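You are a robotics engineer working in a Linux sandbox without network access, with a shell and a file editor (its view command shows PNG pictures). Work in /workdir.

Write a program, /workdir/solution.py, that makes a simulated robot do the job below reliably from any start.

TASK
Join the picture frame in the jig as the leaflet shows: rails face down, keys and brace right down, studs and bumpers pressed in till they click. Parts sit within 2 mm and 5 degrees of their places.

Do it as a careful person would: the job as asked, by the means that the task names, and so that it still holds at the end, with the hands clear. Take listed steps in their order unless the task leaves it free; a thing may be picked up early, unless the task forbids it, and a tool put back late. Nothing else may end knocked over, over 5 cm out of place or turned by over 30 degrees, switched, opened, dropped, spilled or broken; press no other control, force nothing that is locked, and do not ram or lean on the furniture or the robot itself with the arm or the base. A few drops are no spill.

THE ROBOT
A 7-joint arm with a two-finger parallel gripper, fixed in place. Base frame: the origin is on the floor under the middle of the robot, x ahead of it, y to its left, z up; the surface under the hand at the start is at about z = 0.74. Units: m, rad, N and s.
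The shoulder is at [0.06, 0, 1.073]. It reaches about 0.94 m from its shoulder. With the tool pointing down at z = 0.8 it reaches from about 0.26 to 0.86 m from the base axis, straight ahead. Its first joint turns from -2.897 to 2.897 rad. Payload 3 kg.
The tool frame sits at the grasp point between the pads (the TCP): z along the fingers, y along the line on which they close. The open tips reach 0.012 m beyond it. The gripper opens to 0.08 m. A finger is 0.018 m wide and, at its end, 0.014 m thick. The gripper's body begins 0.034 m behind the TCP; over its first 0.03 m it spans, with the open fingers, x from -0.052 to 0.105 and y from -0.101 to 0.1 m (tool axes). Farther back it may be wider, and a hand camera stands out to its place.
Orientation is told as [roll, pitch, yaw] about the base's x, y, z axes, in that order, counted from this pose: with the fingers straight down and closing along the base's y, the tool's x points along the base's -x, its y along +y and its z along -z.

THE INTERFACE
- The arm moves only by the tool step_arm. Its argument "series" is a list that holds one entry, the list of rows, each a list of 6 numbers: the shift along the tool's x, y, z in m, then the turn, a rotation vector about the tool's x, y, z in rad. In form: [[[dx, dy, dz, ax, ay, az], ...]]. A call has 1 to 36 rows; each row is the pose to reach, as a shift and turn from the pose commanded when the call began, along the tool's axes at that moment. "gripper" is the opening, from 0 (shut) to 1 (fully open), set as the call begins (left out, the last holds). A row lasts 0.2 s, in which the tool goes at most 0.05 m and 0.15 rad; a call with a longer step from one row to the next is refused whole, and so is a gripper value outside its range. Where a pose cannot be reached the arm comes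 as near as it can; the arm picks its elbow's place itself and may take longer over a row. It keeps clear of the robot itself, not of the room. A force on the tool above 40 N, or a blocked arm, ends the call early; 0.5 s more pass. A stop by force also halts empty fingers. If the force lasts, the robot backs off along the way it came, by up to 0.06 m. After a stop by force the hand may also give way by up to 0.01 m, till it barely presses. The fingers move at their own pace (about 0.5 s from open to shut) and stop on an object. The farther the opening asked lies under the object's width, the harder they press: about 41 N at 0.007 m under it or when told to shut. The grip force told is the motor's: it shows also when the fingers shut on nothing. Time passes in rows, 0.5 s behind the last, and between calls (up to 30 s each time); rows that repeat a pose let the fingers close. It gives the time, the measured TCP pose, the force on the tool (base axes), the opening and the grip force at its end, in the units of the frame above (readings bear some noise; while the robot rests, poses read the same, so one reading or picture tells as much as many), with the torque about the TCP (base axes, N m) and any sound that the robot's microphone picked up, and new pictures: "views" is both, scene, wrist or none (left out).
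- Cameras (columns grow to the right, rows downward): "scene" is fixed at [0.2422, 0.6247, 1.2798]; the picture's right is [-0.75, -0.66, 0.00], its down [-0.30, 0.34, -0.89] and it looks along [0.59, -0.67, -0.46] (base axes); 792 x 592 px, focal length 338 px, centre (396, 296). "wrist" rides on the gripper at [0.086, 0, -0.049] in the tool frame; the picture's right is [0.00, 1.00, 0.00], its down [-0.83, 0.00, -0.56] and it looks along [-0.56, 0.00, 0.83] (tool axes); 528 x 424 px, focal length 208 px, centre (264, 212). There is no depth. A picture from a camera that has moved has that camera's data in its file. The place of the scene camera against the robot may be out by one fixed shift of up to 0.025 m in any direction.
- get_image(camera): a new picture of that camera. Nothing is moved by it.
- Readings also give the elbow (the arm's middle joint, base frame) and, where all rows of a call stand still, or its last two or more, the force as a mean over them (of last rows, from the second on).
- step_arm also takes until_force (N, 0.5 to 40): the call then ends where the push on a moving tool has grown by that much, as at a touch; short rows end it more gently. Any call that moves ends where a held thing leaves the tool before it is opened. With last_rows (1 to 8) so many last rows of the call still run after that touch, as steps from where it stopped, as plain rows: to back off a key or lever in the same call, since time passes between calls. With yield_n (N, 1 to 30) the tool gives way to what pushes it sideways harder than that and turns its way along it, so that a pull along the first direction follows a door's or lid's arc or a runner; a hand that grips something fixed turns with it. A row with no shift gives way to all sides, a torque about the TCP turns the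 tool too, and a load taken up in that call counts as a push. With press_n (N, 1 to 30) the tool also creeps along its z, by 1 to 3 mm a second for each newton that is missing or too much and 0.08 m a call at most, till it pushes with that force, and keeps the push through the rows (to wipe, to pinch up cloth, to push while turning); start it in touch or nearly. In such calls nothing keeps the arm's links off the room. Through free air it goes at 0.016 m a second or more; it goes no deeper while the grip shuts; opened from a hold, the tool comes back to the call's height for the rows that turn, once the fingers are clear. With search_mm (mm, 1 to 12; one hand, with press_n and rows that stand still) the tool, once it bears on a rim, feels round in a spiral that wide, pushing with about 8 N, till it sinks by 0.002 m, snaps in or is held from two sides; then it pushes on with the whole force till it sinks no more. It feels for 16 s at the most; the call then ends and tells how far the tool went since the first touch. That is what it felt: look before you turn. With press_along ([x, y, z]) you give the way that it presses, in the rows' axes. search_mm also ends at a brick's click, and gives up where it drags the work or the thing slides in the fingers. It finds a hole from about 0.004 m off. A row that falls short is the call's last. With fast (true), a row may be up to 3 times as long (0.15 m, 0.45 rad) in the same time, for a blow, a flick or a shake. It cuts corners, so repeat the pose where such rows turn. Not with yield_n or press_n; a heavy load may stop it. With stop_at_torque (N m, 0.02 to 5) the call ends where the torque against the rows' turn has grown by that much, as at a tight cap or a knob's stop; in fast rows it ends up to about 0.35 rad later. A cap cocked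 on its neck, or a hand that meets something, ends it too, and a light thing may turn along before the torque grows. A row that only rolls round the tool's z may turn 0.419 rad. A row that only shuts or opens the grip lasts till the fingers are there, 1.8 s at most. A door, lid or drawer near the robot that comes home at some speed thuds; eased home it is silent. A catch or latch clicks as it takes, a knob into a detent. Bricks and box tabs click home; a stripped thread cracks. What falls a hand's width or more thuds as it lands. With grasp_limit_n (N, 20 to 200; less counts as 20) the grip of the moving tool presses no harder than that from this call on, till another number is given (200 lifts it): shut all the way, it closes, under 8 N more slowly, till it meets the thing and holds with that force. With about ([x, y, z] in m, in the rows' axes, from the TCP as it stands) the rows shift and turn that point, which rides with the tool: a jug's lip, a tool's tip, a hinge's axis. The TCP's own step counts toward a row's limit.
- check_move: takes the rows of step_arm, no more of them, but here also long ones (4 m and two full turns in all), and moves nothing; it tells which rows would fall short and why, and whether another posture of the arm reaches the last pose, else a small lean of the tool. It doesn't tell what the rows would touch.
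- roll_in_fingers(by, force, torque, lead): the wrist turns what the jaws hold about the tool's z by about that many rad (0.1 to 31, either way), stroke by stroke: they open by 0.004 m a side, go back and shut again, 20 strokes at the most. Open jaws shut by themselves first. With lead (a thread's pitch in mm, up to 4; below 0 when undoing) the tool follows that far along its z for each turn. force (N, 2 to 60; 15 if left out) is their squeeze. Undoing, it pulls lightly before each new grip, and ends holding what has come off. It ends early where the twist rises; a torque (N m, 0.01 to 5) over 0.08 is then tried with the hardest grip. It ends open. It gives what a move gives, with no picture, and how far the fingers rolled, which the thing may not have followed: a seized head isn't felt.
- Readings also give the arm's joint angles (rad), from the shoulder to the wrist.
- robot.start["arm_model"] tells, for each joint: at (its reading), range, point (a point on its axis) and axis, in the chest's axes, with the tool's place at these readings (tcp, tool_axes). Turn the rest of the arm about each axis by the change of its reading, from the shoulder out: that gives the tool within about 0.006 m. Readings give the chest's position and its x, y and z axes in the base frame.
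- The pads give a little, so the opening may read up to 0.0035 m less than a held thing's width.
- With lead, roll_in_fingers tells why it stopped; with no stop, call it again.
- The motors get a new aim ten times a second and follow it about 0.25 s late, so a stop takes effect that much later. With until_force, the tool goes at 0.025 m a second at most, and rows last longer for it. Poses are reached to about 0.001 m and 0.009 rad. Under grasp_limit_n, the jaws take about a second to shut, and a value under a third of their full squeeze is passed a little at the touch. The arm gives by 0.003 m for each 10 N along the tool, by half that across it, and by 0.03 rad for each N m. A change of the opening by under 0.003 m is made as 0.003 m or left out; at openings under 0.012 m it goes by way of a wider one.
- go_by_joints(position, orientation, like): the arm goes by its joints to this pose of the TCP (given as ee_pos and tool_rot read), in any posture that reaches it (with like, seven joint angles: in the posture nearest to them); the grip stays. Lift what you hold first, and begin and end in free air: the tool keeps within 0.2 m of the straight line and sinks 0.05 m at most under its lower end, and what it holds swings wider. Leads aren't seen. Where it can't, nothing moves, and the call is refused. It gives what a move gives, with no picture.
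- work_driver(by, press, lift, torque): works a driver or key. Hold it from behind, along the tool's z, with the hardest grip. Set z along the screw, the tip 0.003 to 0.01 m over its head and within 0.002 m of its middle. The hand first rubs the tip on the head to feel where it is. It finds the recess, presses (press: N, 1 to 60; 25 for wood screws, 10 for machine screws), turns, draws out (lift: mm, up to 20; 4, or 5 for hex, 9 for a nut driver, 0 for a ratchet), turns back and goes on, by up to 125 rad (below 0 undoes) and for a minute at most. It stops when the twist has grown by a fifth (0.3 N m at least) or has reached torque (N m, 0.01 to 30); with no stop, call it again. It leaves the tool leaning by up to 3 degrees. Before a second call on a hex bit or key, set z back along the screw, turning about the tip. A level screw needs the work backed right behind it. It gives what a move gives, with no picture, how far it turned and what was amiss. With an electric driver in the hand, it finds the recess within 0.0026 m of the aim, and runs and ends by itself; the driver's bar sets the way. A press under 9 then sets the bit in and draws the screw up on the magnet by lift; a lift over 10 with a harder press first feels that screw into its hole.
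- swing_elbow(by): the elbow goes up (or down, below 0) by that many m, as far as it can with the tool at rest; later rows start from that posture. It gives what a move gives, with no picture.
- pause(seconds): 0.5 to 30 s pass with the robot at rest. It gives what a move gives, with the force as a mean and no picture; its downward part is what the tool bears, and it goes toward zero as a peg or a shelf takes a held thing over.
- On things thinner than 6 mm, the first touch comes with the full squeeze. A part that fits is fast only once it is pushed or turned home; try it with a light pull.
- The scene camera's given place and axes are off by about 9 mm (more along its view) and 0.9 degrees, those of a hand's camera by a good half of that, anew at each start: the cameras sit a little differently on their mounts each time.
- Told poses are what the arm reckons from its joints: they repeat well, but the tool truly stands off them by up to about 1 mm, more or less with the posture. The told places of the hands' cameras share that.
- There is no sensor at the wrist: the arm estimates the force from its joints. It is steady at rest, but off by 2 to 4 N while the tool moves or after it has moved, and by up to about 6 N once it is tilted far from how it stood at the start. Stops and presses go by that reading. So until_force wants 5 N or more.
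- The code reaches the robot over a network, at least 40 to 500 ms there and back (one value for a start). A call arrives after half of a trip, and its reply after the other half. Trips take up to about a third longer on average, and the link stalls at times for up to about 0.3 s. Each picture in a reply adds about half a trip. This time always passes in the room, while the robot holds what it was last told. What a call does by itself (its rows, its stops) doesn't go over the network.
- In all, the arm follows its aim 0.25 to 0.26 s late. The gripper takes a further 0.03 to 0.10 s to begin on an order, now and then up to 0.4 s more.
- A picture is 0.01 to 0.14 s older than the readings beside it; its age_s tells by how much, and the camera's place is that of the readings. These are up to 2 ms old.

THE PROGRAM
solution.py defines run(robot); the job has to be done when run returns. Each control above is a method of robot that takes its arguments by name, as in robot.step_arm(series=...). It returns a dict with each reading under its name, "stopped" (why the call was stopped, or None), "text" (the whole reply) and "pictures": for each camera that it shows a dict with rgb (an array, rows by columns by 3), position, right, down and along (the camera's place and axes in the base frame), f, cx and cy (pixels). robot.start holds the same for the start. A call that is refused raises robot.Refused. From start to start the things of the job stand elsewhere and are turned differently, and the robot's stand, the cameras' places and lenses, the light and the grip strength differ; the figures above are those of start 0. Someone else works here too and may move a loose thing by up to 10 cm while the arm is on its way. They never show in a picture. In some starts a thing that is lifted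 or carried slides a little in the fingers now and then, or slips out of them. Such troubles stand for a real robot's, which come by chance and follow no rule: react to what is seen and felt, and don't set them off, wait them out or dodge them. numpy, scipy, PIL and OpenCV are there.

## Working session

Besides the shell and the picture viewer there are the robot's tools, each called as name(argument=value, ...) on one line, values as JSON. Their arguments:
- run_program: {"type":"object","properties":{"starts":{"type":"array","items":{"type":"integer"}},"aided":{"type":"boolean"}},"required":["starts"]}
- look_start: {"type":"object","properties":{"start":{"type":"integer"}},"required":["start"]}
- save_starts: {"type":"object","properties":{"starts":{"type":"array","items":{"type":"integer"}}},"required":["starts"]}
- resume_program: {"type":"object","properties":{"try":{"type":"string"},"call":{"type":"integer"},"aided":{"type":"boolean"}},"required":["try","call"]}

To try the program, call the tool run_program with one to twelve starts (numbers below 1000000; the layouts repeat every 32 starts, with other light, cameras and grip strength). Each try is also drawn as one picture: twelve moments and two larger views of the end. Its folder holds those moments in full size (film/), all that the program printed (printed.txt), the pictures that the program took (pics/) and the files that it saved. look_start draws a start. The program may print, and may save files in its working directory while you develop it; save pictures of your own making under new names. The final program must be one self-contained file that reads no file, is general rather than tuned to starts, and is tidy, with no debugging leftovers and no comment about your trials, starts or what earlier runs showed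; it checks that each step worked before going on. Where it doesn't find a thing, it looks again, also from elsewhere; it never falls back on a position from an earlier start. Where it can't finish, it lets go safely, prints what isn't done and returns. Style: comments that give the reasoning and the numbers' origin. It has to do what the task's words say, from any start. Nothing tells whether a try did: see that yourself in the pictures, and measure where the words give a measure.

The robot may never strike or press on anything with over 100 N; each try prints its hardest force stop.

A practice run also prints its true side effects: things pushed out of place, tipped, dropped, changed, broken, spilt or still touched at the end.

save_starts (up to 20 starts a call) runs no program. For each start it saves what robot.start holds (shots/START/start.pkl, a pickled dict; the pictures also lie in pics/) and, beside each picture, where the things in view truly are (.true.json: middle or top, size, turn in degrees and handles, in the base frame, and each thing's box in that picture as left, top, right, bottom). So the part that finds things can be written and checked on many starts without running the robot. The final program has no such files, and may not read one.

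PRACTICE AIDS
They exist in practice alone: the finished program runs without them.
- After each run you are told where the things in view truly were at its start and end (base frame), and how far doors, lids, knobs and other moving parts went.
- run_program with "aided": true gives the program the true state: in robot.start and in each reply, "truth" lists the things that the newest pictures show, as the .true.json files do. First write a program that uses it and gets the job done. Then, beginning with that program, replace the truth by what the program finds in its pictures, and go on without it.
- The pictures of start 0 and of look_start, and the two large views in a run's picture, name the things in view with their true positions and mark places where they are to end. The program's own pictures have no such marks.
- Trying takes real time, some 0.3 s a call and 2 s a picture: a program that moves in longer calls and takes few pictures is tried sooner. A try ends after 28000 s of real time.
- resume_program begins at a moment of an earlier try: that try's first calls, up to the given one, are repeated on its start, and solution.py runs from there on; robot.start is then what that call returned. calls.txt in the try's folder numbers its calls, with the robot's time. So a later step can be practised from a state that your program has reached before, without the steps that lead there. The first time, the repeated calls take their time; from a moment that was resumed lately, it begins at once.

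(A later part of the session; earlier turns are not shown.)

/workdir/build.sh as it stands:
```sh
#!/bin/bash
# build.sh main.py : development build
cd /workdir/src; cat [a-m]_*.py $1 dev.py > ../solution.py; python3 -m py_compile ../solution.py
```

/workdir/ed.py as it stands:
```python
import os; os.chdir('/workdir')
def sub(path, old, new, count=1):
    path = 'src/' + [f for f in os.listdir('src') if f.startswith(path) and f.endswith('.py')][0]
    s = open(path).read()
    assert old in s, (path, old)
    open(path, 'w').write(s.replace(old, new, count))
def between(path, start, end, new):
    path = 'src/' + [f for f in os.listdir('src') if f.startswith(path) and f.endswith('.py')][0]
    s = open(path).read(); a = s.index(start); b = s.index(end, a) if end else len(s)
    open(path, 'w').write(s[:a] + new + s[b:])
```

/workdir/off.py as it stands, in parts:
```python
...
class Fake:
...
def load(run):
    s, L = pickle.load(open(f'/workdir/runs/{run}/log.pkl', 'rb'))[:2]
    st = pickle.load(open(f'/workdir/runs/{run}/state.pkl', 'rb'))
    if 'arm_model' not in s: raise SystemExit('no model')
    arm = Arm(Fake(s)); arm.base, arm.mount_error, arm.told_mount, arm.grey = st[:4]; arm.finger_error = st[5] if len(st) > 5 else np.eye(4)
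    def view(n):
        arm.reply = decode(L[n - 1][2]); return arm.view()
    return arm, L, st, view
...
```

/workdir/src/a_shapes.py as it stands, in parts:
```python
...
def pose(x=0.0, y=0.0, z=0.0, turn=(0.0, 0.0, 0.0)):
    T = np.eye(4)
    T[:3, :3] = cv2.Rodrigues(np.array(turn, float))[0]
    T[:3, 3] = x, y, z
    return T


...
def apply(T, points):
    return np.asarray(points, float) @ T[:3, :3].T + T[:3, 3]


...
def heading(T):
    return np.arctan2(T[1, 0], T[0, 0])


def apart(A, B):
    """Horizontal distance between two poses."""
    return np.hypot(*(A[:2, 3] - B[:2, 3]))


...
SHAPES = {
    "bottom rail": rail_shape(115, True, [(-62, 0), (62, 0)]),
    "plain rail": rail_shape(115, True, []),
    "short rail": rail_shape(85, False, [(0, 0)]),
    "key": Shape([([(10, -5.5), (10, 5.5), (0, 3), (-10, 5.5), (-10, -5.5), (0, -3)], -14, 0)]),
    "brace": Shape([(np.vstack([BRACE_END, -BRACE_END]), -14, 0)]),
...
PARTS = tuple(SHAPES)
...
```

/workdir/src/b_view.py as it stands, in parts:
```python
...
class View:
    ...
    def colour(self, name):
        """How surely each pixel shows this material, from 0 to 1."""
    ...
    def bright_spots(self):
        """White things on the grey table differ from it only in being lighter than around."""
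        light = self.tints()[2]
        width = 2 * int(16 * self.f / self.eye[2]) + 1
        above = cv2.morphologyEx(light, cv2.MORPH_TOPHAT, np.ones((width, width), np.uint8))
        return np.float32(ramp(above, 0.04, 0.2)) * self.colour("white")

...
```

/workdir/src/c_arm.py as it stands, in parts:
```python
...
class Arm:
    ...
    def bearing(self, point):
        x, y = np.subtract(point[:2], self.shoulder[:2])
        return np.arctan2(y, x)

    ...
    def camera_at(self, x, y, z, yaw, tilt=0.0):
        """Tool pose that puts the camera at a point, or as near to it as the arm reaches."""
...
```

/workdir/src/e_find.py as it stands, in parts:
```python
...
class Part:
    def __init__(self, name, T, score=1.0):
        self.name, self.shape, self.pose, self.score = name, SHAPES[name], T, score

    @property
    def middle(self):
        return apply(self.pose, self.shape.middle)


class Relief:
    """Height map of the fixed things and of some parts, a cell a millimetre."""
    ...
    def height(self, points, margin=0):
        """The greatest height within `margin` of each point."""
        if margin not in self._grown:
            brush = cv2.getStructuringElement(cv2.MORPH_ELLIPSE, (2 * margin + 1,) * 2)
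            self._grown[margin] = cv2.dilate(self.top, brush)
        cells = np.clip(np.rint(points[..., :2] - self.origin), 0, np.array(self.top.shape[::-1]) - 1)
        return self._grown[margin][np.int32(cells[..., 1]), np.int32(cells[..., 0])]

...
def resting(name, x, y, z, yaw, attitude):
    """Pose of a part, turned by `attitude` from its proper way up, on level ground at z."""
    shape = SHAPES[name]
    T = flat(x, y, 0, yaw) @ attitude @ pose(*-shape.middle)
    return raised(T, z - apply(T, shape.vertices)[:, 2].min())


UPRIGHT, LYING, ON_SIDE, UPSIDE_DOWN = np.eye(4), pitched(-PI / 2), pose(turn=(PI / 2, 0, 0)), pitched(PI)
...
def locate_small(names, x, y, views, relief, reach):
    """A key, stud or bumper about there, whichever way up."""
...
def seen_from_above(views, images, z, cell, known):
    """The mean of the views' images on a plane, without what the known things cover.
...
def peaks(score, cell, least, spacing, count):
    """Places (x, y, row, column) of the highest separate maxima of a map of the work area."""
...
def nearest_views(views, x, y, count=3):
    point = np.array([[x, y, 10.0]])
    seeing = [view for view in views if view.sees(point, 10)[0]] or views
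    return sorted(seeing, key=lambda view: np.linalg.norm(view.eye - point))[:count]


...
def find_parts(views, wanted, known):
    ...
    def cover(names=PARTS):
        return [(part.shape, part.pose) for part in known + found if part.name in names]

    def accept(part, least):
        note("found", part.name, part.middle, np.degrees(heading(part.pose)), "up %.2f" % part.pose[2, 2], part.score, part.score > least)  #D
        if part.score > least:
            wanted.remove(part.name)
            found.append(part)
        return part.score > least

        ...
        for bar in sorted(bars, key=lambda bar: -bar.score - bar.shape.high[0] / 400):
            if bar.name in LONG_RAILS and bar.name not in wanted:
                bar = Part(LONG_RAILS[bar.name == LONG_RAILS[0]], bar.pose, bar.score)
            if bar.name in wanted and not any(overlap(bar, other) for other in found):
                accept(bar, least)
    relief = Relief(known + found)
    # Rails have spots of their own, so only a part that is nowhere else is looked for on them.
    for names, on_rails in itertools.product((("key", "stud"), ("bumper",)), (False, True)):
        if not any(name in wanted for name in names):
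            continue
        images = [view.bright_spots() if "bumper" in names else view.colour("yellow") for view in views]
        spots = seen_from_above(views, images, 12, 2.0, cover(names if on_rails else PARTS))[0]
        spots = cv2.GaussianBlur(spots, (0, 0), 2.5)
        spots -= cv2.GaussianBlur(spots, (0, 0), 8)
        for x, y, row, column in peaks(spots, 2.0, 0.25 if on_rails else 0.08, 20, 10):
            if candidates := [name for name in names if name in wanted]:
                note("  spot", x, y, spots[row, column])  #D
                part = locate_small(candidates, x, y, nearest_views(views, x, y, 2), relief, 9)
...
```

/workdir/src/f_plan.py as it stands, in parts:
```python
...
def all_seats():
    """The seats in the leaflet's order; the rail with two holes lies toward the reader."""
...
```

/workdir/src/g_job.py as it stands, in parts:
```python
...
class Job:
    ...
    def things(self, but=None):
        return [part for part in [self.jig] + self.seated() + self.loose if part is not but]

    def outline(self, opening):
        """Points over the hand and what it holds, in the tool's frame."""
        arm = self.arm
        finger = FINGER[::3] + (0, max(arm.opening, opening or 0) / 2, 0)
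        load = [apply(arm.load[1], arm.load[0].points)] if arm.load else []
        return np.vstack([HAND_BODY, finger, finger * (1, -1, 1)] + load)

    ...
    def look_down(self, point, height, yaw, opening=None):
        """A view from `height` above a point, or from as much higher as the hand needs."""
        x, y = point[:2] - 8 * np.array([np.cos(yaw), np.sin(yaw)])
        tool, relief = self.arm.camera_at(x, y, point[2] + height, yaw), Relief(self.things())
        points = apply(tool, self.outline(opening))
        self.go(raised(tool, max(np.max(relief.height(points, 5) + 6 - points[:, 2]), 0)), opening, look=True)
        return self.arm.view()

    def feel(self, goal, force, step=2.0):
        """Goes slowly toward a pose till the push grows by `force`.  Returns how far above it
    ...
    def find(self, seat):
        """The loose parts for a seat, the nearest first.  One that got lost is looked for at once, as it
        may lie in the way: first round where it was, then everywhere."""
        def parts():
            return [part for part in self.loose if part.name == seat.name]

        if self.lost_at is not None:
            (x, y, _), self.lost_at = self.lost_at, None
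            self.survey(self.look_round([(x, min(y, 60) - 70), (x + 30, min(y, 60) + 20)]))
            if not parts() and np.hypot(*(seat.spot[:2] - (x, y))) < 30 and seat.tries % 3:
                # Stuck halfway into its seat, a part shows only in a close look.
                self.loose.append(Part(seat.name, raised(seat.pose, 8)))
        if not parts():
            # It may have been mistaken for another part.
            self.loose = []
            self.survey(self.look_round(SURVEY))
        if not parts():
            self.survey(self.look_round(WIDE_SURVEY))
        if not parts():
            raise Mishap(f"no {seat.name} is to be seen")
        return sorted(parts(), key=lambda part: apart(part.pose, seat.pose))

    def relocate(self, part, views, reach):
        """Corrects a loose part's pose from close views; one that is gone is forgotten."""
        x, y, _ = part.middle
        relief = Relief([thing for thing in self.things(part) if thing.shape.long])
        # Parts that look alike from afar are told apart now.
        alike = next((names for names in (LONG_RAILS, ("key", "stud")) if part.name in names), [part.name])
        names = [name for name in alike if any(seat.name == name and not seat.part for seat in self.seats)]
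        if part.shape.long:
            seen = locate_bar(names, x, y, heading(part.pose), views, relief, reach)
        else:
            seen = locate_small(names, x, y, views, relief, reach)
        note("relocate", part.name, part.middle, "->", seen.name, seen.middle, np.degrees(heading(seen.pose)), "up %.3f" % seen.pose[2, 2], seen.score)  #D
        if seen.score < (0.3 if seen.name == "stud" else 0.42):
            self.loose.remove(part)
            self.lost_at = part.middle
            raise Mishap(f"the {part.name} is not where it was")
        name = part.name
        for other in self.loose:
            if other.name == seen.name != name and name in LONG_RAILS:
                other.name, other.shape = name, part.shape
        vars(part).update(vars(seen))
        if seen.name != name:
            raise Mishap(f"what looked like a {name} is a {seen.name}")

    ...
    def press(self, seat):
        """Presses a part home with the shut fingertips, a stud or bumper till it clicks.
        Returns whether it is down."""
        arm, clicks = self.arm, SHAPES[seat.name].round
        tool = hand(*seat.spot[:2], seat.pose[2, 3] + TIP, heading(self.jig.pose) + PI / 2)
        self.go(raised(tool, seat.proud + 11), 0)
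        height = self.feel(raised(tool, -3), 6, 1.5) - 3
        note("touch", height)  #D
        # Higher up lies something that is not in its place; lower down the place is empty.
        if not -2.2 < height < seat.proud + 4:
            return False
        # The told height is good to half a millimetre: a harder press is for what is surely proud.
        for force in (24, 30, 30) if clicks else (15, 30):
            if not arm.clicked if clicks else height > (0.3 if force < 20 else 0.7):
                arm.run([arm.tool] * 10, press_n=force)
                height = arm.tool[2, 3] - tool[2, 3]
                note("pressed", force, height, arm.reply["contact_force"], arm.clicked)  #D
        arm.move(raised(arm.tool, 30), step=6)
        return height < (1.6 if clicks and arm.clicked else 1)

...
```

View /tmp/m.png

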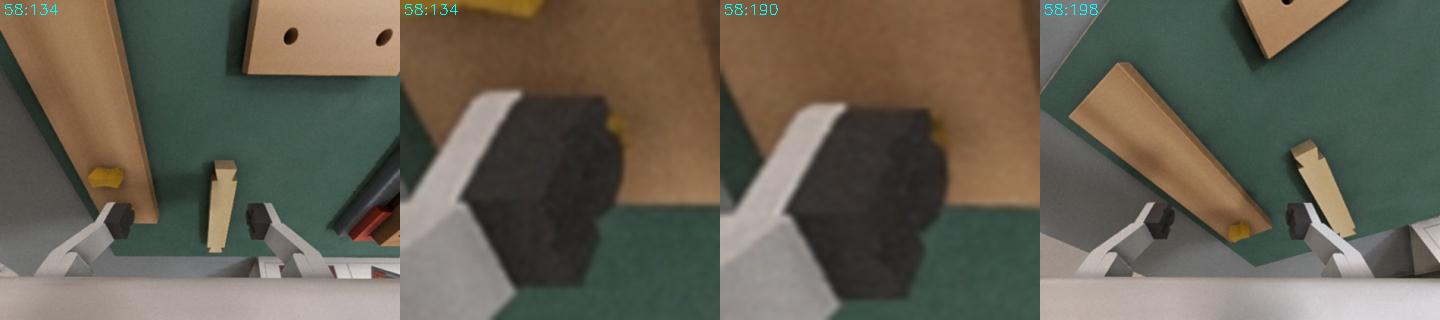

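```bash
cd /workdir && cat > /tmp/e3.py <<'EOF'
from ed import *
between('g_', '''        x, y = point[:2] - 8 * np.array([np.cos(yaw), np.sin(yaw)])
''', '''        points = apply(tool, self.outline(opening))
''', '''        arm, relief = self.arm, Relief(self.things())
        # What is out of reach is seen aslant, and then has to lie between the fingers.
        for yaw in (yaw, arm.bearing(point)):
            x, y = point[:2] - 8 * np.array([np.cos(yaw), np.sin(yaw)])
            tool = arm.camera_at(x, y, point[2] + height, yaw)
            if apart(tool @ arm.mount, pose(x, y)) < 0.6 * height:
                break
''')
sub('g_', '''opening, look=True)
        return self.arm.view()

    def feel''', '''opening, look=True)
        return arm.view()

    def feel''')
between('e_', '''        if not any(name in wanted for name in names):
''', None, '''        if not (candidates := [name for name in names if name in wanted]):
            continue
        images = [view.bright_spots() if "bumper" in names else view.colour("yellow") for view in views]
        spots = seen_from_above(views, images, 12, 2.0, cover(names if on_rails else PARTS))[0]
        spots = cv2.GaussianBlur(spots, (0, 0), 2.5)
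        spots -= cv2.GaussianBlur(spots, (0, 0), 8)
        parts = [locate_small(candidates, x, y, nearest_views(views, x, y, 2), relief, 9)
                 for x, y, _, _ in peaks(spots, 2.0, 0.25 if on_rails else 0.08, 20, 10)]
        for part in sorted(parts, key=lambda part: -part.score):
            # Glinting brass shows no clean edges from afar, unlike the matt keys.
            if part.name == "key" and (part.score < 0.5 or "key" not in wanted) and "stud" in wanted:
                ground = relief.height(part.middle)
                part = Part("stud", resting("stud", *part.middle[:2], ground, 0, LYING), min(part.score, 0.2))
            if part.name in wanted:
                accept(part, 0.1 if part.name == "stud" else 0.45)
    return found
''')
sub('e_', '''        self.name, self.shape, self.pose, self.score = name, SHAPES[name], T, score
''', '''        self.name, self.shape, self.pose, self.score = name, SHAPES[name], T, score
        self.seen_close = False
''')
sub('g_', '''        vars(part).update(vars(seen))
''', '''        vars(part).update(vars(seen), seen_close=True)
''')
sub('g_', '''            # It may have been mistaken for another part.
            self.loose = []
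''', '''            # It may have been mistaken for another part, now and then even in a close look.
            self.loose = [part for part in self.loose if part.seen_close and seat.tries % 3]
''')
EOF
python /tmp/e3.py && ./build.sh && cat t_find.py && python - <<'EOF'
from off import *
import re
for run in sorted(glob.glob('runs/01[56]_*')):
    try: arm,L,st,view=load(run[5:])
    except Exception: continue
    seats=all_seats()[4:8]; H=[[] for _ in seats]
    for n,(_,_,r) in enumerate(L,1):
        for t in r.get('truth',[]):
            if 'key' in t['name']:
                c=apply(arm.base,1e3*np.array(t['centre']))
                for k,s in enumerate(seats):
                    if np.hypot(*(c[:2]-s.pose[:2,3]))<4 and c[2]<28:
                        a=round((t['yaw']+np.degrees(heading(arm.base)-heading(s.pose))+90)%180-90)
                        if not H[k] or H[k][-1][1]!=a: H[k].append((n,a))
    print(run[9:], ' | '.join(' '.join('%d:%+d'%h for h in x) for x in H))
EOF
```

```text
from off import *
import off
from multiprocessing import Pool
ALL=[s.name for s in all_seats()]
if '-v' not in sys.argv: off.note=lambda *a:None
def one(run):
    arm,L,st,view=load(run)
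    n0=next(int(l.split()[0][1:]) for l in open(f'/workdir/runs/{run}/notes.txt') if ' calib ' in l)
    ns=[n for n in range(n0+1,n0+10) if L[n-1][2]['pictures']][:6]
    tr=truth(arm,L,ns[-1]); views=[view(n) for n in ns]
    t=time.process_time(); found=find_parts(views,ALL,[Part('jig',np.eye(4))]); o=''
    for p in found:
        if not tr: o+=' %s%.2f'%(p.name[:2],p.score); continue
        name,c,yaw,tilt=min(tr,key=lambda t:np.hypot(*(t[1]-p.middle)[:2]))
        d=p.middle-c; T=np.degrees(np.arccos(p.pose[2,2].clip(-1,1)))
        if p.name not in name or np.hypot(*d[:2])>3.5 or abs(T-tilt)>8 and p.name!='key' or p.score<(.25 if p.name=='stud' else .55):
            o+=' %s%s(%.2f d%.0f,%.0f T%d/%d)'%(p.name[:3],'' if p.name in name else '!!',p.score,np.hypot(*d[:2]),d[2],T,tilt)
    return '%s %d %.1fs %s'%(run,len(found),time.process_time()-t,o)
runs=[d[5:] for a in sys.argv[1:] for d in sorted(glob.glob('runs/'+a))]
for r in runs: print(one(r))
start10 105:+0 258:-2 262:-3 267:-1 292:+0 | 124:+0 290:-1 | 146:+0 243:-2 248:-1 | 167:+0
start11  |  |  | 
start27 104:+0 293:-4 316:-3 320:-1 321:+0 343:+1 | 136:+0 292:+1 342:+0 | 161:-1 263:-2 293:-1 298:+0 | 182:+0
start28 110:+0 247:+3 252:+1 253:+0 | 129:+0 284:+3 306:+2 307:+1 325:+0 326:-1 | 153:+0 | 191:+0 247:-1 252:-4 279:-3
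start29 125:-1 260:+0 265:-4 266:-3 317:-2 322:-1 323:+0 345:+1 | 146:-1 167:-3 168:-2 172:-1 226:-2 295:+4 296:+3 322:+2 344:+1 345:+0 | 168:+0 | 189:+0
start3 103:+0 185:-1 220:+0 225:-1 226:-2 280:-1 281:+0 | 121:+0 185:+2 255:+3 280:+1 302:-1 | 142:+0 | 162:+2 185:-3 220:-1 225:-2 226:-3
start8 106:+0 167:-1 221:+0 226:-1 | 127:+0 | 146:-1 | 168:+1 189:+0 226:-3
start9 103:+0 188:-1 225:-2 277:-1 278:+0 291:+2 296:+1 | 125:-1 188:+1 225:+0 251:+1 257:+2 277:+1 | 143:+0 | 165:+0 188:-1 220:-2 226:-3
start17 105:+0 188:+1 193:+0 214:+2 302:+1 303:+2 306:+1 323:+2 | 123:+0 142:-1 188:+0 195:-1 201:+0 328:-2 | 143:+0 | 168:-1
start18 110:+0 251:+1 252:+0 257:-1 313:+0 | 131:+0 218:-1 219:+0 290:+1 291:+3 312:+2 333:+1 | 152:+0 218:+3 256:+1 285:+0 | 196:+0 251:+3 256:+2
start19 104:-1 220:+2 225:+0 280:+1 | 125:+0 260:+3 279:+2 280:+1 301:+0 | 143:+1 255:+0 260:+1 261:+0 | 167:+1 220:+0 221:+1 225:+0
start22 106:+1 145:+0 188:+1 245:+0 280:+1 | 124:-1 145:+1 146:+0 253:+2 258:+3 289:+2 302:+1 | 146:+1 174:+0 | 168:+1 218:+0
start23 105:+1 163:-3 278:-1 300:+0 | 126:+1 279:+0 301:-1 | 144:-1 163:+0 | 164:+0
start24 107:-1 171:+0 177:-1 216:+0 221:-2 285:-3 290:-1 291:+0 309:+1 310:+2 | 129:+0 150:-2 216:-1 271:+1 272:+3 285:+2 290:+1 309:+0 | 151:+1 154:+0 171:+1 178:+0 | 172:+0
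start25 111:+0 223:+1 281:+0 282:+1 303:+0 | 131:+0 149:+1 262:+3 281:+2 282:+1 | 150:+1 168:+0 | 169:-1 192:+0 224:-2
start30 109:-1 131:-3 227:-2 231:-3 287:-1 309:+0 | 132:+0 152:+1 156:+2 260:-3 265:-1 266:+0 288:-1 304:-4 309:-1 | 153:+0 194:+1 260:-1 265:+0 | 171:+0
start31 101:+0 228:+2 233:+1 234:+0 | 122:+0 187:-2 193:-1 264:-3 269:-1 303:-2 308:-1 | 143:+0 | 164:+1 233:+0
```

```bash
cd /workdir && python - <<'EOF'
from off import *
rows=[]
for run in sorted(glob.glob('runs/01[679]_*')):
    try: L=pickle.load(open(run+'/log.pkl','rb'))[1]
    except Exception: continue
    for i,(n,k,r) in enumerate(L):
        if k.get('press_n',0)>=15:
            p=np.array(r['ee_pos']); f=np.array(r['contact_force']); u=(p[:2]-(0.06,0)); d=np.linalg.norm(u); u/=d
            mv=1e3*(p-np.array(L[i-1][2]['ee_pos']))
            rows.append((d,k['press_n'],f[:2]@u,f[0]*-u[1]+f[1]*u[0],f[2],mv[:2]@u,mv[2]))
R=np.array(rows)
for lo in np.arange(.45,.76,.05):
    m=(R[:,0]>=lo)&(R[:,0]<lo+.05)&(R[:,1]==24)
    if m.any(): print('%.2f'%lo,m.sum(),'rad %.1f±%.1f tan %.1f±%.1f z %.1f±%.1f moved %.1f dz %.1f'%(R[m,2].mean(),R[m,2].std(),R[m,3].mean(),R[m,3].std(),R[m,4].mean(),R[m,4].std(),R[m,5].mean(),R[m,6].mean()))
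m=R[:,1]==15; print(R[m][:,[0,2,3,4]].round(1).tolist()[:20])
EOF
grep -h "touch\|pressed" runs/019_start49/notes.txt | tr -s ' ' | tr '\n' '|'; python t_find.py '019_*' '017_start4*'
```

```text
0.45 9 rad -6.1±1.8 tan 1.2±1.9 z 23.7±0.6 moved 0.7 dz -1.5
0.50 23 rad -6.1±1.7 tan 0.1±1.2 z 23.6±0.9 moved 0.7 dz -1.5
0.55 28 rad -6.4±2.1 tan 0.3±1.2 z 23.9±0.8 moved 0.6 dz -1.5
0.60 22 rad -7.1±2.4 tan 0.5±1.1 z 23.6±1.2 moved 0.6 dz -1.4
0.65 18 rad -7.6±1.6 tan -0.4±1.3 z 23.6±0.8 moved 0.6 dz -1.5
[[0.7, -4.5, -0.3, 15.8], [0.7, -6.2, -1.3, 16.0], [0.7, -7.7, -0.7, 16.0], [0.5, -6.5, -0.2, 16.7], [0.7, -7.6, -0.8, 14.7], [0.6, -8.8, 1.1, 15.1], [0.6, -6.5, 0.1, 14.4], [0.5, -6.8, -0.7, 15.1], [0.5, -5.2, -1.4, 15.9], [0.7, -7.1, 1.7, 14.4], [0.7, -7.2, -1.5, 15.7], [0.6, -3.2, 0.9, 13.7], [0.5, -3.2, -2.9, 13.1], [0.6, -8.3, -0.5, 16.0], [0.6, -7.2, -3.0, 13.7], [0.6, -6.1, 0.6, 13.7], [0.5, -4.6, -0.0, 14.4], [0.6, -4.5, -1.6, 15.1], [0.5, -2.8, -1.4, 13.2], [0.6, -3.3, 1.8, 15.1]]
#32 touch -0.15|#50 touch 0.01|#70 touch -0.15|#93 touch 0.01|#113 run 3 [-98.54 -68.71 51.98] -> [-97.97 -68.99 44.88] [1.80 1.10 1.80] 18.90 {'press_n': 8, 'search_mm': 3} stopped in row 3: it sank and bears again, or is h [('the tool went since the first touch', [0.0003, -0.0007, -0.0069])]|#117 touch -0.12|#137 touch 0.13|#158 touch 0.18|#211 touch -0.07|#233 touch -0.07|#251 run 3 [-109.53 -1.79 55.71] -> [-108.75 -2.98 47.9 ] [-0.20 -1.10 3.60] 14.40 {'press_n': 8, 'search_mm': 3} stopped in row 3: it sank and bears again, or is h [('the tool went since the first touch', [-0.0005, -0.0016, -0.0077])]|#255 touch 1.05|#256 pressed 24 -0.24 [-3.60 -5.80 23.10] True|#290 touch 1.51|#291 pressed 24 0.01 [-5.50 -4.20 23.70] True|#309 run 3 [-62.09 -71.32 53.5 ] -> [-61.95 -72.6 47.71] [0.00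 2.60 1.20] 16.00 {'press_n': 8, 'search_mm': 3} stopped in row 3: it sank and bears again, or is h [('the tool went since the first touch', [-0.0011, -0.0013, 0.0003])]|#313 touch 1.70|#314 pressed 24 0.21 [-3.60 -5.00 23.00] True|#331 run 3 [ 63.61 -68.94 58.85] -> [ 61.06 -71.47 51.14] [2.10 0.30 3.00] 16.00 {'press_n': 8, 'search_mm': 3} stopped in row 3: it sank and bears again, or is h [('the tool went since the first touch', [-0.0035, -0.0001, -0.0072])]|#335 touch 2.00|#336 pressed 24 0.31 [-2.10 -2.90 22.80] True|019_start16 13 11.6s  bo0.75 pl0.74 sh0.81 br0.74 sh0.65 ke0.78 ke0.77 ke0.77 ke0.71 st0.55 st0.42 bu0.91 bu0.81
019_start46 13 12.4s  sh0.83 pl0.72 bo0.71 br0.73 sh0.64 ke0.82 ke0.74 ke0.70 ke0.67 st0.46 st0.35 bu0.85 bu0.82
019_start48 13 10.7s  pl0.77 bo0.74 sh0.76 br0.68 sh0.63 ke0.81 ke0.75 ke0.73 ke0.71 st0.53 st0.39 bu0.86 bu0.79
019_start49 13 11.7s  sh0.79 bo0.68 pl0.68 br0.78 sh0.64 ke0.74 ke0.72 ke0.70 ke0.69 st0.20 st0.20 bu0.93 bu0.91
019_start58 13 10.2s  sh0.81 bo0.73 sh0.79 pl0.71 br0.76 ke0.75 ke0.72 ke0.72 ke0.70 st0.20 st0.44 bu0.92 bu0.91
019_start63 13 12.4s  pl0.73 bo0.71 br0.81 sh0.76 sh0.68 ke0.76 ke0.74 ke0.73 ke0.70 st0.61 st0.20 bu0.91 bu0.78
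017_start40 13 11.9s  sh0.80 bo0.71 pl0.70 br0.73 sh0.66 ke0.73 ke0.71 ke0.68 ke0.67 st0.20 st0.20 bu0.92 bu0.88
017_start43 13 11.6s  bo0.71 pl0.71 sh0.77 br0.71 sh0.62 ke0.79 ke0.77 ke0.74 ke0.70 st0.20 st0.41 bu0.89 bu0.76
017_start45 13 12.1s  pl0.77 sh0.82 br0.85 sh0.80 bo0.68 ke0.80 ke0.76 ke0.76 ke0.75 st0.67 st0.63 bu0.93 bu0.87
017_start46 13 11.9s  pl0.71 sh0.77 bo0.64 sh0.67 br0.68 ke0.77 ke0.75 ke0.71 ke0.67 st0.47 st0.33 bu0.79 bu0.69
017_start47 13 11.2s  bo0.76 br0.86 pl0.74 sh0.77 sh0.67 ke0.84 ke0.79 ke0.78 ke0.75 st0.67 st0.49 bu0.88 bu0.86
017_start48 13 11.8s  pl0.76 bo0.75 sh0.77 br0.68 sh0.64 ke0.81 ke0.76 ke0.75 ke0.72 st0.53 st0.41 bu0.89 bu0.81
```

```bash
cd /workdir && python - <<'EOF'
from ed import *
sub('g_', '''        # The told height is good to half a millimetre: a harder press is for what is surely proud.
''', '''        # Pressing straight down, the arm also pushes away from its base with a third of the force,
        # which would shift the rails in the jig and twist the keys.  A lean of 10 degrees cancels that.
        bearing = arm.bearing(seat.spot)
        along = -np.array([0.18 * np.cos(bearing), 0.18 * np.sin(bearing), 0.984]) @ tool[:3, :3]
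        # The told height is good to half a millimetre: a harder press is for what is surely proud.
''')
sub('g_', "arm.run([arm.tool] * 10, press_n=force)", "arm.run([arm.tool] * 10, press_n=force, press_along=along.tolist())")
EOF
./build.sh; cat > t_keys.py <<'EOF'
from off import *
rows=[]
for run in sorted(glob.glob('runs/'+sys.argv[1]+'*')):
    try: arm,L,st,view=load(run[5:])
    except Exception: continue
    seats=all_seats()[4:8]; H=[[] for _ in seats]
    for n,(_,k,r) in enumerate(L,1):
        if k.get('press_n',0)==24:
            p=np.array(r['ee_pos']); f=np.array(r['contact_force']); u=(p[:2]-(0.06,0)); u/=np.linalg.norm(u)
            mv=1e3*(p-np.array(L[n-2][2]['ee_pos'])); rows.append((f[:2]@u,f[0]*-u[1]+f[1]*u[0],f[2],mv[:2]@u))
        for t in r.get('truth',[]):
            if 'key' in t['name']:
                c=apply(arm.base,1e3*np.array(t['centre']))
                for k,s in enumerate(seats):
                    if np.hypot(*(c[:2]-s.pose[:2,3]))<4 and c[2]<28:
                        a=round((t['yaw']+np.degrees(heading(arm.base)-heading(s.pose))+90)%180-90)
                        if not H[k] or H[k][-1][1]!=a: H[k].append((n,a))
    if any(H): print(run[9:], ' | '.join(' '.join('%d:%+d'%h for h in x) for x in H))
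print('rad tan z moved', np.mean(rows,0).round(1), np.std(rows,0).round(1))
EOF
```

```text
(no output)
```

run_program(starts=[58,49,67,73,61,60], aided=true)

```text
start 58: the program ran to its end; ended at 713 s after 331 calls; force stops 0; side effects: none; picture: runs/020_start58/film.png
truly, at the start (base frame, m): bottom rail middle [0.343, 0.701, 0.759], turned -132.0 degrees; plain rail middle [0.374, 0.651, 0.759], turned 45.0 degrees; short rail middle [0.455, 0.626, 0.759], turned 45.0 degrees; short rail middle [0.777, 0.319, 0.759], turned 45.0 degrees; dovetail key middle [0.795, 0.067, 0.768], turned -45.0 degrees; dovetail key middle [0.831, 0.103, 0.768], turned -45.0 degrees; dovetail key middle [0.866, 0.138, 0.768], turned -45.0 degrees; dovetail key middle [0.902, 0.173, 0.768], turned -45.0 degrees; pine brace middle [0.841, 0.255, 0.756], turned -45.0 degrees; hanging stud middle [0.524, 0.22, 0.748], turned -18.0 degrees; rubber bumper middle [0.279, 0.522, 0.759], turned -72.0 degrees; hanging stud middle [0.66, 0.113, 0.748], turned -148.0 degrees; rubber bumper middle [0.322, 0.489, 0.759], turned 118.0 degrees; corner jig middle [0.59, 0.407, 0.759], turned -45.0 degrees; green work board middle [0.605, 0.421, 0.751], turned -45.0 degrees
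truly, at the end (base frame, m): bottom rail middle [0.542, 0.358, 0.771], turned -45.0 degrees; plain rail middle [0.64, 0.456, 0.771], turned 135.0 degrees; short rail middle [0.521, 0.477, 0.771], turned -135.0 degrees; short rail middle [0.662, 0.337, 0.771], turned 45.0 degrees; dovetail key middle [0.472, 0.428, 0.775], turned -91.0 degrees; dovetail key middle [0.613, 0.288, 0.775], turned -2.0 degrees; dovetail key middle [0.57, 0.526, 0.775], turned 1.0 degrees; dovetail key middle [0.71, 0.386, 0.775], turned -91.0 degrees; pine brace middle [0.591, 0.407, 0.775], turned -45.0 degrees; hanging stud middle [0.519, 0.479, 0.786], turned 127.0 degrees; rubber bumper middle [0.585, 0.313, 0.784], turned -105.0 degrees; hanging stud middle [0.663, 0.335, 0.786], turned -51.0 degrees; rubber bumper middle [0.497, 0.4, 0.784], turned 117.0 degrees; corner jig middle [0.591, 0.407, 0.759], turned -45.0 degrees; green work board middle [0.605, 0.421, 0.751], turned -45.0 degrees; joining leaflet middle [0.795, 0.611, 0.873], turned -45.0 degrees
Trying again: the brace did not find its way in.

start 49: the program ran to its end; ended at 475 s after 238 calls; force stops 0; side effects: none; picture: runs/020_start49/film.png
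truly, at the start (base frame, m): bottom rail middle [0.179, 0.846, 0.759], turned 45.0 degrees; plain rail middle [0.232, 0.793, 0.759], turned 45.0 degrees; short rail middle [0.314, 0.768, 0.759], turned 45.0 degrees; short rail middle [0.636, 0.461, 0.759], turned 45.0 degrees; dovetail key middle [0.654, 0.209, 0.768], turned -45.0 degrees; dovetail key middle [0.689, 0.244, 0.768], turned -45.0 degrees; dovetail key middle [0.725, 0.28, 0.768], turned -45.0 degrees; dovetail key middle [0.76, 0.315, 0.768], turned -45.0 degrees; pine brace middle [0.732, 0.424, 0.756], turned -57.0 degrees; hanging stud middle [0.516, 0.307, 0.757], turned -111.0 degrees; rubber bumper middle [0.195, 0.636, 0.759], turned 16.0 degrees; hanging stud middle [0.596, 0.319, 0.757], turned -21.0 degrees; rubber bumper middle [0.23, 0.601, 0.759], turned 144.0 degrees; corner jig middle [0.449, 0.548, 0.759], turned -45.0 degrees; green work board middle [0.463, 0.562, 0.751], turned -45.0 degrees
truly, at the end (base frame, m): bottom rail middle [0.401, 0.499, 0.771], turned -45.0 degrees; plain rail middle [0.498, 0.597, 0.771], turned 135.0 degrees; short rail middle [0.379, 0.618, 0.771], turned -135.0 degrees; short rail middle [0.52, 0.478, 0.771], turned 45.0 degrees; dovetail key middle [0.569, 0.527, 0.775], turned -90.0 degrees; pine brace middle [0.45, 0.548, 0.775], turned -45.0 degrees; hanging stud middle [0.518, 0.309, 0.757], turned 159.0 degrees; hanging stud middle [0.596, 0.319, 0.757], turned -21.0 degrees; green work board middle [0.463, 0.562, 0.751], turned -45.0 degrees; corner jig middle [0.449, 0.548, 0.759], turned -45.0 degrees; joining leaflet middle [0.654, 0.753, 0.873], turned -45.0 degrees
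Trying again: the part slipped out of the fingers.
Trying again: there is no room or reach for taking the stud.
Trying again: there is no room or reach for taking the stud.
Trying again: there is no room or reach for taking the stud.
Trying again: there is no room or reach for taking the stud.
Trying again: there is no room or reach for taking the stud.
Trying again: there is no room or reach for taking the stud.
Trying again: there is no room or reach for taking the stud.
Trying again: there is no room or reach for taking the stud.
Trying again: there is no room or reach for taking the stud.
Trying again: there is no room or reach for taking the stud.
Trying again: there is no room or reach for taking the stud.
Trying again: there is no room or reach for taking the stud.
Trying again: there is no room or reach for taking the stud.
Giving up: the stud would not go in.  Not done: stud, stud, bumper, bumper

start 67: the program ran to its end; ended at 619 s after 295 calls; force stops 0; side effects: none; picture: runs/020_start67/film.png
truly, at the start (base frame, m): bottom rail middle [0.675, 0.471, 0.759], turned 0.0 degrees; plain rail middle [0.675, 0.396, 0.759], turned 0.0 degrees; short rail middle [0.715, 0.321, 0.759], turned 0.0 degrees; short rail middle [0.725, -0.124, 0.759], turned 0.0 degrees; dovetail key middle [0.56, -0.315, 0.768], turned -90.0 degrees; dovetail key middle [0.61, -0.315, 0.768], turned -90.0 degrees; dovetail key middle [0.66, -0.315, 0.768], turned -90.0 degrees; dovetail key middle [0.71, -0.315, 0.768], turned -90.0 degrees; pine brace middle [0.721, -0.246, 0.756], turned 91.0 degrees; hanging stud middle [0.469, -0.12, 0.748], turned -169.0 degrees; rubber bumper middle [0.522, 0.335, 0.759], turned 150.0 degrees; hanging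 stud middle [0.485, -0.168, 0.748], turned -122.0 degrees; rubber bumper middle [0.553, 0.246, 0.759], turned -134.0 degrees; corner jig middle [0.655, 0.07, 0.759], turned -90.0 degrees; green work board middle [0.675, 0.07, 0.751], turned -90.0 degrees
truly, at the end (base frame, m): bottom rail middle [0.587, 0.07, 0.771], turned -90.0 degrees; plain rail middle [0.725, 0.07, 0.771], turned 90.0 degrees; short rail middle [0.656, 0.169, 0.771], turned 180.0 degrees; short rail middle [0.655, -0.029, 0.771], turned 0.0 degrees; dovetail key middle [0.587, 0.169, 0.775], turned -134.0 degrees; dovetail key middle [0.586, -0.029, 0.775], turned -44.0 degrees; dovetail key middle [0.725, 0.169, 0.775], turned -45.0 degrees; dovetail key middle [0.724, -0.029, 0.775], turned -135.0 degrees; pine brace middle [0.655, 0.07, 0.775], turned 90.0 degrees; hanging stud middle [0.656, 0.172, 0.786], turned 80.0 degrees; rubber bumper middle [0.584, 0.008, 0.784], turned 150.0 degrees; hanging stud middle [0.655, -0.032, 0.786], turned -81.0 degrees; rubber bumper middle [0.584, 0.132, 0.784], turned -178.0 degrees; corner jig middle [0.655, 0.07, 0.759], turned -90.0 degrees; green work board middle [0.675, 0.07, 0.751], turned -90.0 degrees; joining leaflet middle [0.945, 0.07, 0.873], turned -90.0 degrees

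start 73: the program ran to its end; ended at 697 s after 322 calls; force stops 0; side effects: none; picture: runs/020_start73/film.png
truly, at the start (base frame, m): bottom rail middle [0.285, 0.74, 0.759], turned 45.0 degrees; plain rail middle [0.312, 0.666, 0.759], turned 51.0 degrees; short rail middle [0.422, 0.643, 0.759], turned -120.0 degrees; short rail middle [0.742, 0.355, 0.759], turned 45.0 degrees; dovetail key middle [0.76, 0.103, 0.768], turned -45.0 degrees; dovetail key middle [0.795, 0.138, 0.768], turned -45.0 degrees; dovetail key middle [0.831, 0.174, 0.768], turned -45.0 degrees; dovetail key middle [0.866, 0.209, 0.768], turned -45.0 degrees; pine brace middle [0.822, 0.286, 0.756], turned -1.0 degrees; hanging stud middle [0.6, 0.133, 0.748], turned -130.0 degrees; rubber bumper middle [0.22, 0.534, 0.75], turned -116.0 degrees; hanging stud middle [0.707, 0.177, 0.757], turned 69.0 degrees; rubber bumper middle [0.302, 0.482, 0.75], turned 180.0 degrees; corner jig middle [0.555, 0.442, 0.759], turned -45.0 degrees; green work board middle [0.569, 0.456, 0.751], turned -45.0 degrees
truly, at the end (base frame, m): bottom rail middle [0.507, 0.393, 0.771], turned -45.0 degrees; plain rail middle [0.604, 0.492, 0.771], turned 135.0 degrees; short rail middle [0.485, 0.513, 0.771], turned -135.0 degrees; short rail middle [0.625, 0.373, 0.771], turned 45.0 degrees; dovetail key middle [0.437, 0.464, 0.775], turned -90.0 degrees; dovetail key middle [0.577, 0.323, 0.775], turned 2.0 degrees; dovetail key middle [0.534, 0.562, 0.775], turned 1.0 degrees; dovetail key middle [0.674, 0.422, 0.775], turned -93.0 degrees; pine brace middle [0.555, 0.442, 0.775], turned 135.0 degrees; hanging stud middle [0.483, 0.514, 0.786], turned 113.0 degrees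; rubber bumper middle [0.549, 0.348, 0.784], turned -145.0 degrees; hanging stud middle [0.627, 0.371, 0.786], turned -54.0 degrees; rubber bumper middle [0.461, 0.435, 0.784], turned 164.0 degrees; corner jig middle [0.555, 0.443, 0.759], turned -45.0 degrees; green work board middle [0.569, 0.456, 0.751], turned -45.0 degrees; joining leaflet middle [0.76, 0.647, 0.873], turned -45.0 degrees
Trying again: the fingers met something beside the plain rail.
Trying again: the plain rail is not where it was.

start 61: the program ran to its end; ended at 696 s after 327 calls; force stops 0; side effects: none; picture: runs/020_start61/film.png
truly, at the start (base frame, m): bottom rail middle [0.675, 0.271, 0.759], turned 0.0 degrees; plain rail middle [0.675, 0.196, 0.759], turned 0.0 degrees; short rail middle [0.715, 0.121, 0.759], turned 0.0 degrees; short rail middle [0.725, -0.324, 0.759], turned 0.0 degrees; dovetail key middle [0.61, -0.515, 0.768], turned -90.0 degrees; dovetail key middle [0.66, -0.515, 0.768], turned -90.0 degrees; dovetail key middle [0.71, -0.515, 0.768], turned -90.0 degrees; pine brace middle [0.766, -0.43, 0.756], turned 131.0 degrees; hanging stud middle [0.535, -0.392, 0.757], turned -139.0 degrees; rubber bumper middle [0.532, 0.149, 0.759], turned 59.0 degrees; hanging stud middle [0.55, -0.464, 0.757], turned -61.0 degrees; rubber bumper middle [0.5, 0.079, 0.75], turned 104.0 degrees; corner jig middle [0.655, -0.13, 0.759], turned -90.0 degrees; green work board middle [0.675, -0.13, 0.751], turned -90.0 degrees
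truly, at the end (base frame, m): bottom rail middle [0.586, -0.13, 0.771], turned -90.0 degrees; plain rail middle [0.724, -0.13, 0.771], turned 90.0 degrees; short rail middle [0.655, -0.031, 0.771], turned -180.0 degrees; short rail middle [0.655, -0.229, 0.771], turned 0.0 degrees; dovetail key middle [0.586, -0.031, 0.775], turned -134.0 degrees; dovetail key middle [0.586, -0.229, 0.775], turned -45.0 degrees; dovetail key middle [0.724, -0.031, 0.775], turned -45.0 degrees; dovetail key middle [0.724, -0.229, 0.775], turned 46.0 degrees; pine brace middle [0.655, -0.13, 0.775], turned 90.0 degrees; hanging stud middle [0.655, -0.028, 0.786], turned -9.0 degrees; rubber bumper middle [0.584, -0.192, 0.784], turned 58.0 degrees; hanging stud middle [0.655, -0.232, 0.786], turned -95.0 degrees; rubber bumper middle [0.584, -0.068, 0.784], turned 91.0 degrees; corner jig middle [0.655, -0.13, 0.759], turned -90.0 degrees; green work board middle [0.675, -0.13, 0.751], turned -90.0 degrees; joining leaflet middle [0.952, -0.14, 0.873], turned -90.0 degrees

start 60: the program ran to its end; ended at 715 s after 307 calls; force stops 0; side effects: none; picture: runs/020_start60/film.png
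truly, at the start (base frame, m): bottom rail middle [0.185, 0.784, 0.758], turned 22.0 degrees; plain rail middle [0.303, 0.722, 0.759], turned 45.0 degrees; short rail middle [0.423, 0.708, 0.759], turned 80.0 degrees; short rail middle [0.706, 0.39, 0.759], turned 45.0 degrees; dovetail key middle [0.725, 0.138, 0.768], turned -45.0 degrees; dovetail key middle [0.76, 0.174, 0.768], turned -45.0 degrees; dovetail key middle [0.795, 0.209, 0.768], turned -45.0 degrees; dovetail key middle [0.831, 0.244, 0.768], turned -45.0 degrees; pine brace middle [0.771, 0.326, 0.756], turned -45.0 degrees; hanging stud middle [0.5, 0.215, 0.748], turned 161.0 degrees; hanging stud middle [0.64, 0.104, 0.748], turned 60.0 degrees; rubber bumper middle [0.242, 0.515, 0.75], turned 174.0 degrees; corner jig middle [0.52, 0.478, 0.759], turned -45.0 degrees; green work board middle [0.534, 0.492, 0.751], turned -45.0 degrees
truly, at the end (base frame, m): bottom rail middle [0.471, 0.428, 0.771], turned -45.0 degrees; plain rail middle [0.569, 0.527, 0.771], turned 135.0 degrees; short rail middle [0.45, 0.548, 0.771], turned -135.0 degrees; short rail middle [0.59, 0.408, 0.771], turned 45.0 degrees; dovetail key middle [0.541, 0.358, 0.775], turned 1.0 degrees; dovetail key middle [0.401, 0.498, 0.775], turned -90.0 degrees; dovetail key middle [0.499, 0.597, 0.775], turned 0.0 degrees; dovetail key middle [0.639, 0.457, 0.775], turned -90.0 degrees; pine brace middle [0.52, 0.477, 0.775], turned -45.0 degrees; hanging stud middle [0.448, 0.55, 0.786], turned 125.0 degrees; rubber bumper middle [0.513, 0.383, 0.784], turned -91.0 degrees; hanging stud middle [0.592, 0.406, 0.786], turned 16.0 degrees; rubber bumper middle [0.426, 0.471, 0.784], turned 159.0 degrees; corner jig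 middle [0.52, 0.478, 0.759], turned -45.0 degrees; green work board middle [0.534, 0.492, 0.751], turned -45.0 degrees; joining leaflet middle [0.715, 0.694, 0.873], turned -45.0 degrees
```

```bash
cd /workdir && python t_keys.py 020; python summ.py 020 | grep -v "^ *#[0-9]* [a-z]* 0\.\|^ *$" | cut -c1-260
```

```text
start49 106:+1 170:+0 | 127:+0 145:+3 | 146:+0 | 166:+0
start58 102:+0 211:+1 251:+0 301:-3 321:-2 327:-1 | 122:+0 277:+1 278:+3 301:-3 307:-2 326:-1 327:-2 | 142:+0 188:-1 | 160:+0 246:+3 251:+2 252:+3 301:+1
start60 103:+0 284:+1 303:+0 | 124:+0 261:+3 283:+2 284:+1 | 145:+1 256:+0 | 166:+0
start61 107:-3 127:-2 174:-1 239:+1 301:+0 325:+1 | 128:-1 146:+0 | 147:+1 | 168:-1 246:+0
start67 104:+0 186:+1 285:+2 291:+1 | 125:+0 246:+1 | 144:+0 | 164:+0
start73 114:+1 135:+0 176:+1 238:-1 268:-2 290:-1 296:+0 | 136:+0 268:-2 273:+0 296:+1 318:+2 | 157:-1 268:-2 269:-3 273:-2 274:-4 290:-3 | 177:+2 182:+1 199:+2 238:+1
rad tan z moved [-2.2 -0.3 24.7  0.1] [1.3 1.4 0.6 0.2]
020_start49 f[-0.69 0.42 -0.26] r0 r5 r0 r0 ke1 ke-1 ke0 ke1 br-0 
   #202 !the part slipped out of the fingers
   #207 !there is no room or reach for taking the stud
   #209 !there is no room or reach for taking the stud
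   #213 !there is no room or reach for taking the stud
   #215 !there is no room or reach for taking the stud
   #217 !there is no room or reach for taking the stud
   #219 !there is no room or reach for taking the stud
   #223 !there is no room or reach for taking the stud
   #225 !there is no room or reach for taking the stud
   #227 !there is no room or reach for taking the stud
   #229 !there is no room or reach for taking the stud
   #233 !there is no room or reach for taking the stud
   #235 !there is no room or reach for taking the stud
   #237 !there is no room or reach for taking the stud
   end#238
020_start58 f[-1.23 -0.08 0.38] 
   r2 r2 
   r-0 r-0 ke0 ke1 ke0 ke0 (s12 -0.53  0.69) (s12 -1.17  1.05) (s7 -0.38 -0.58) br6 
   #188 !the brace did not find its way in
   lay br1 lay (s-3 -0.6  -2.05) st-3 P24T lay (s-2  0.15 -0.01) st-2 P24T (s-4 -2.76 -0.53) bu-4 P24T bu0 P24T end#331
020_start60 f[-0.68 0.24 -0.04] r-0 r0 r0 r0 ke-0 ke1 ke-0 ke0 br-0 lay st0 P24T lay st0 P24T 
   bu1 P24T bu0 P24T end#307
020_start61 f[-0.31 -1.02 -0.75] r0 r0 r-0 r-0 (s-1 -0.5 -0.9) ke-1 ke1 (s-1 -2.91 -0.07) ke-1 ke-1 lay br1 lay (s-3 -1.88  1.58) st-3 P24T lay st0 P24T bu-0 P24T 
   bu1 P24T end#327
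020_start67 f[-0.14 -0.89 -0.26] r-0 r3 r-0 
   r-0 ke-0 ke-0 ke-0 ke-0 
   br-1 st-0 P24T lay (s-6 -0.32  0.89) st-6 
   bu0 P24T bu-0 P24T end#295
020_start73 f[ 0.62 0.76 -0.74] r0 
   #40 !the fingers met something beside the plain rail
   #42 !the plain rail is not where it was
   r0 r0 r-0 ke-0 ke0 
   ke0 (s-2  0.03 -1.41) ke-2 br-0 lay st-0 P24T lay (s-3 2.28 0.06) st-3 P24T bu0 P24T bu-0 P24T end#322
```

```bash
cd /workdir && ls && wc -l src/*.py && ls runs 2>/dev/null | tail -20
```

```text
__pycache__
build.sh
cal0.npy
cal0.py
cal0b.npy
cal1.py
d0
data0.pkl
dump2.py
ed.py
explore.py
fitgeo.py
geo.py
lib0.py
mont.py
off.py
pics
resume.py
runs
shots
solution.py
src
start0
summ.py
t_cal.py
t_cal2.py
t_cal3.py
t_calib.py
t_close.py
t_dims.py
t_find.py
t_fing.py
t_hist.py
t_inhand.py
t_jig.py
t_keys.py
t_leaf.py
t_leaf2.py
t_over.py
t_plan.py
t_push.py
t_small.py
t_small2.py
t_small3.py
t_tint.py
t_txt.py
tile.py
   232 src/a_shapes.py
   283 src/b_view.py
   193 src/c_arm.py
   170 src/d_jig.py
    62 src/dev.py
   310 src/e_find.py
   263 src/f_plan.py
   544 src/g_job.py
    20 src/x_collect.py
    41 src/x_touch.py
    38 src/x_wiggle.py
  2156 total
017_start38
017_start40
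017_start43
017_start45
017_start46
017_start47
017_start48
018_start48
019_start16
019_start46
019_start48
019_start49
019_start58
019_start63
020_start49
020_start58
020_start60
020_start61
020_start67
020_start73
```

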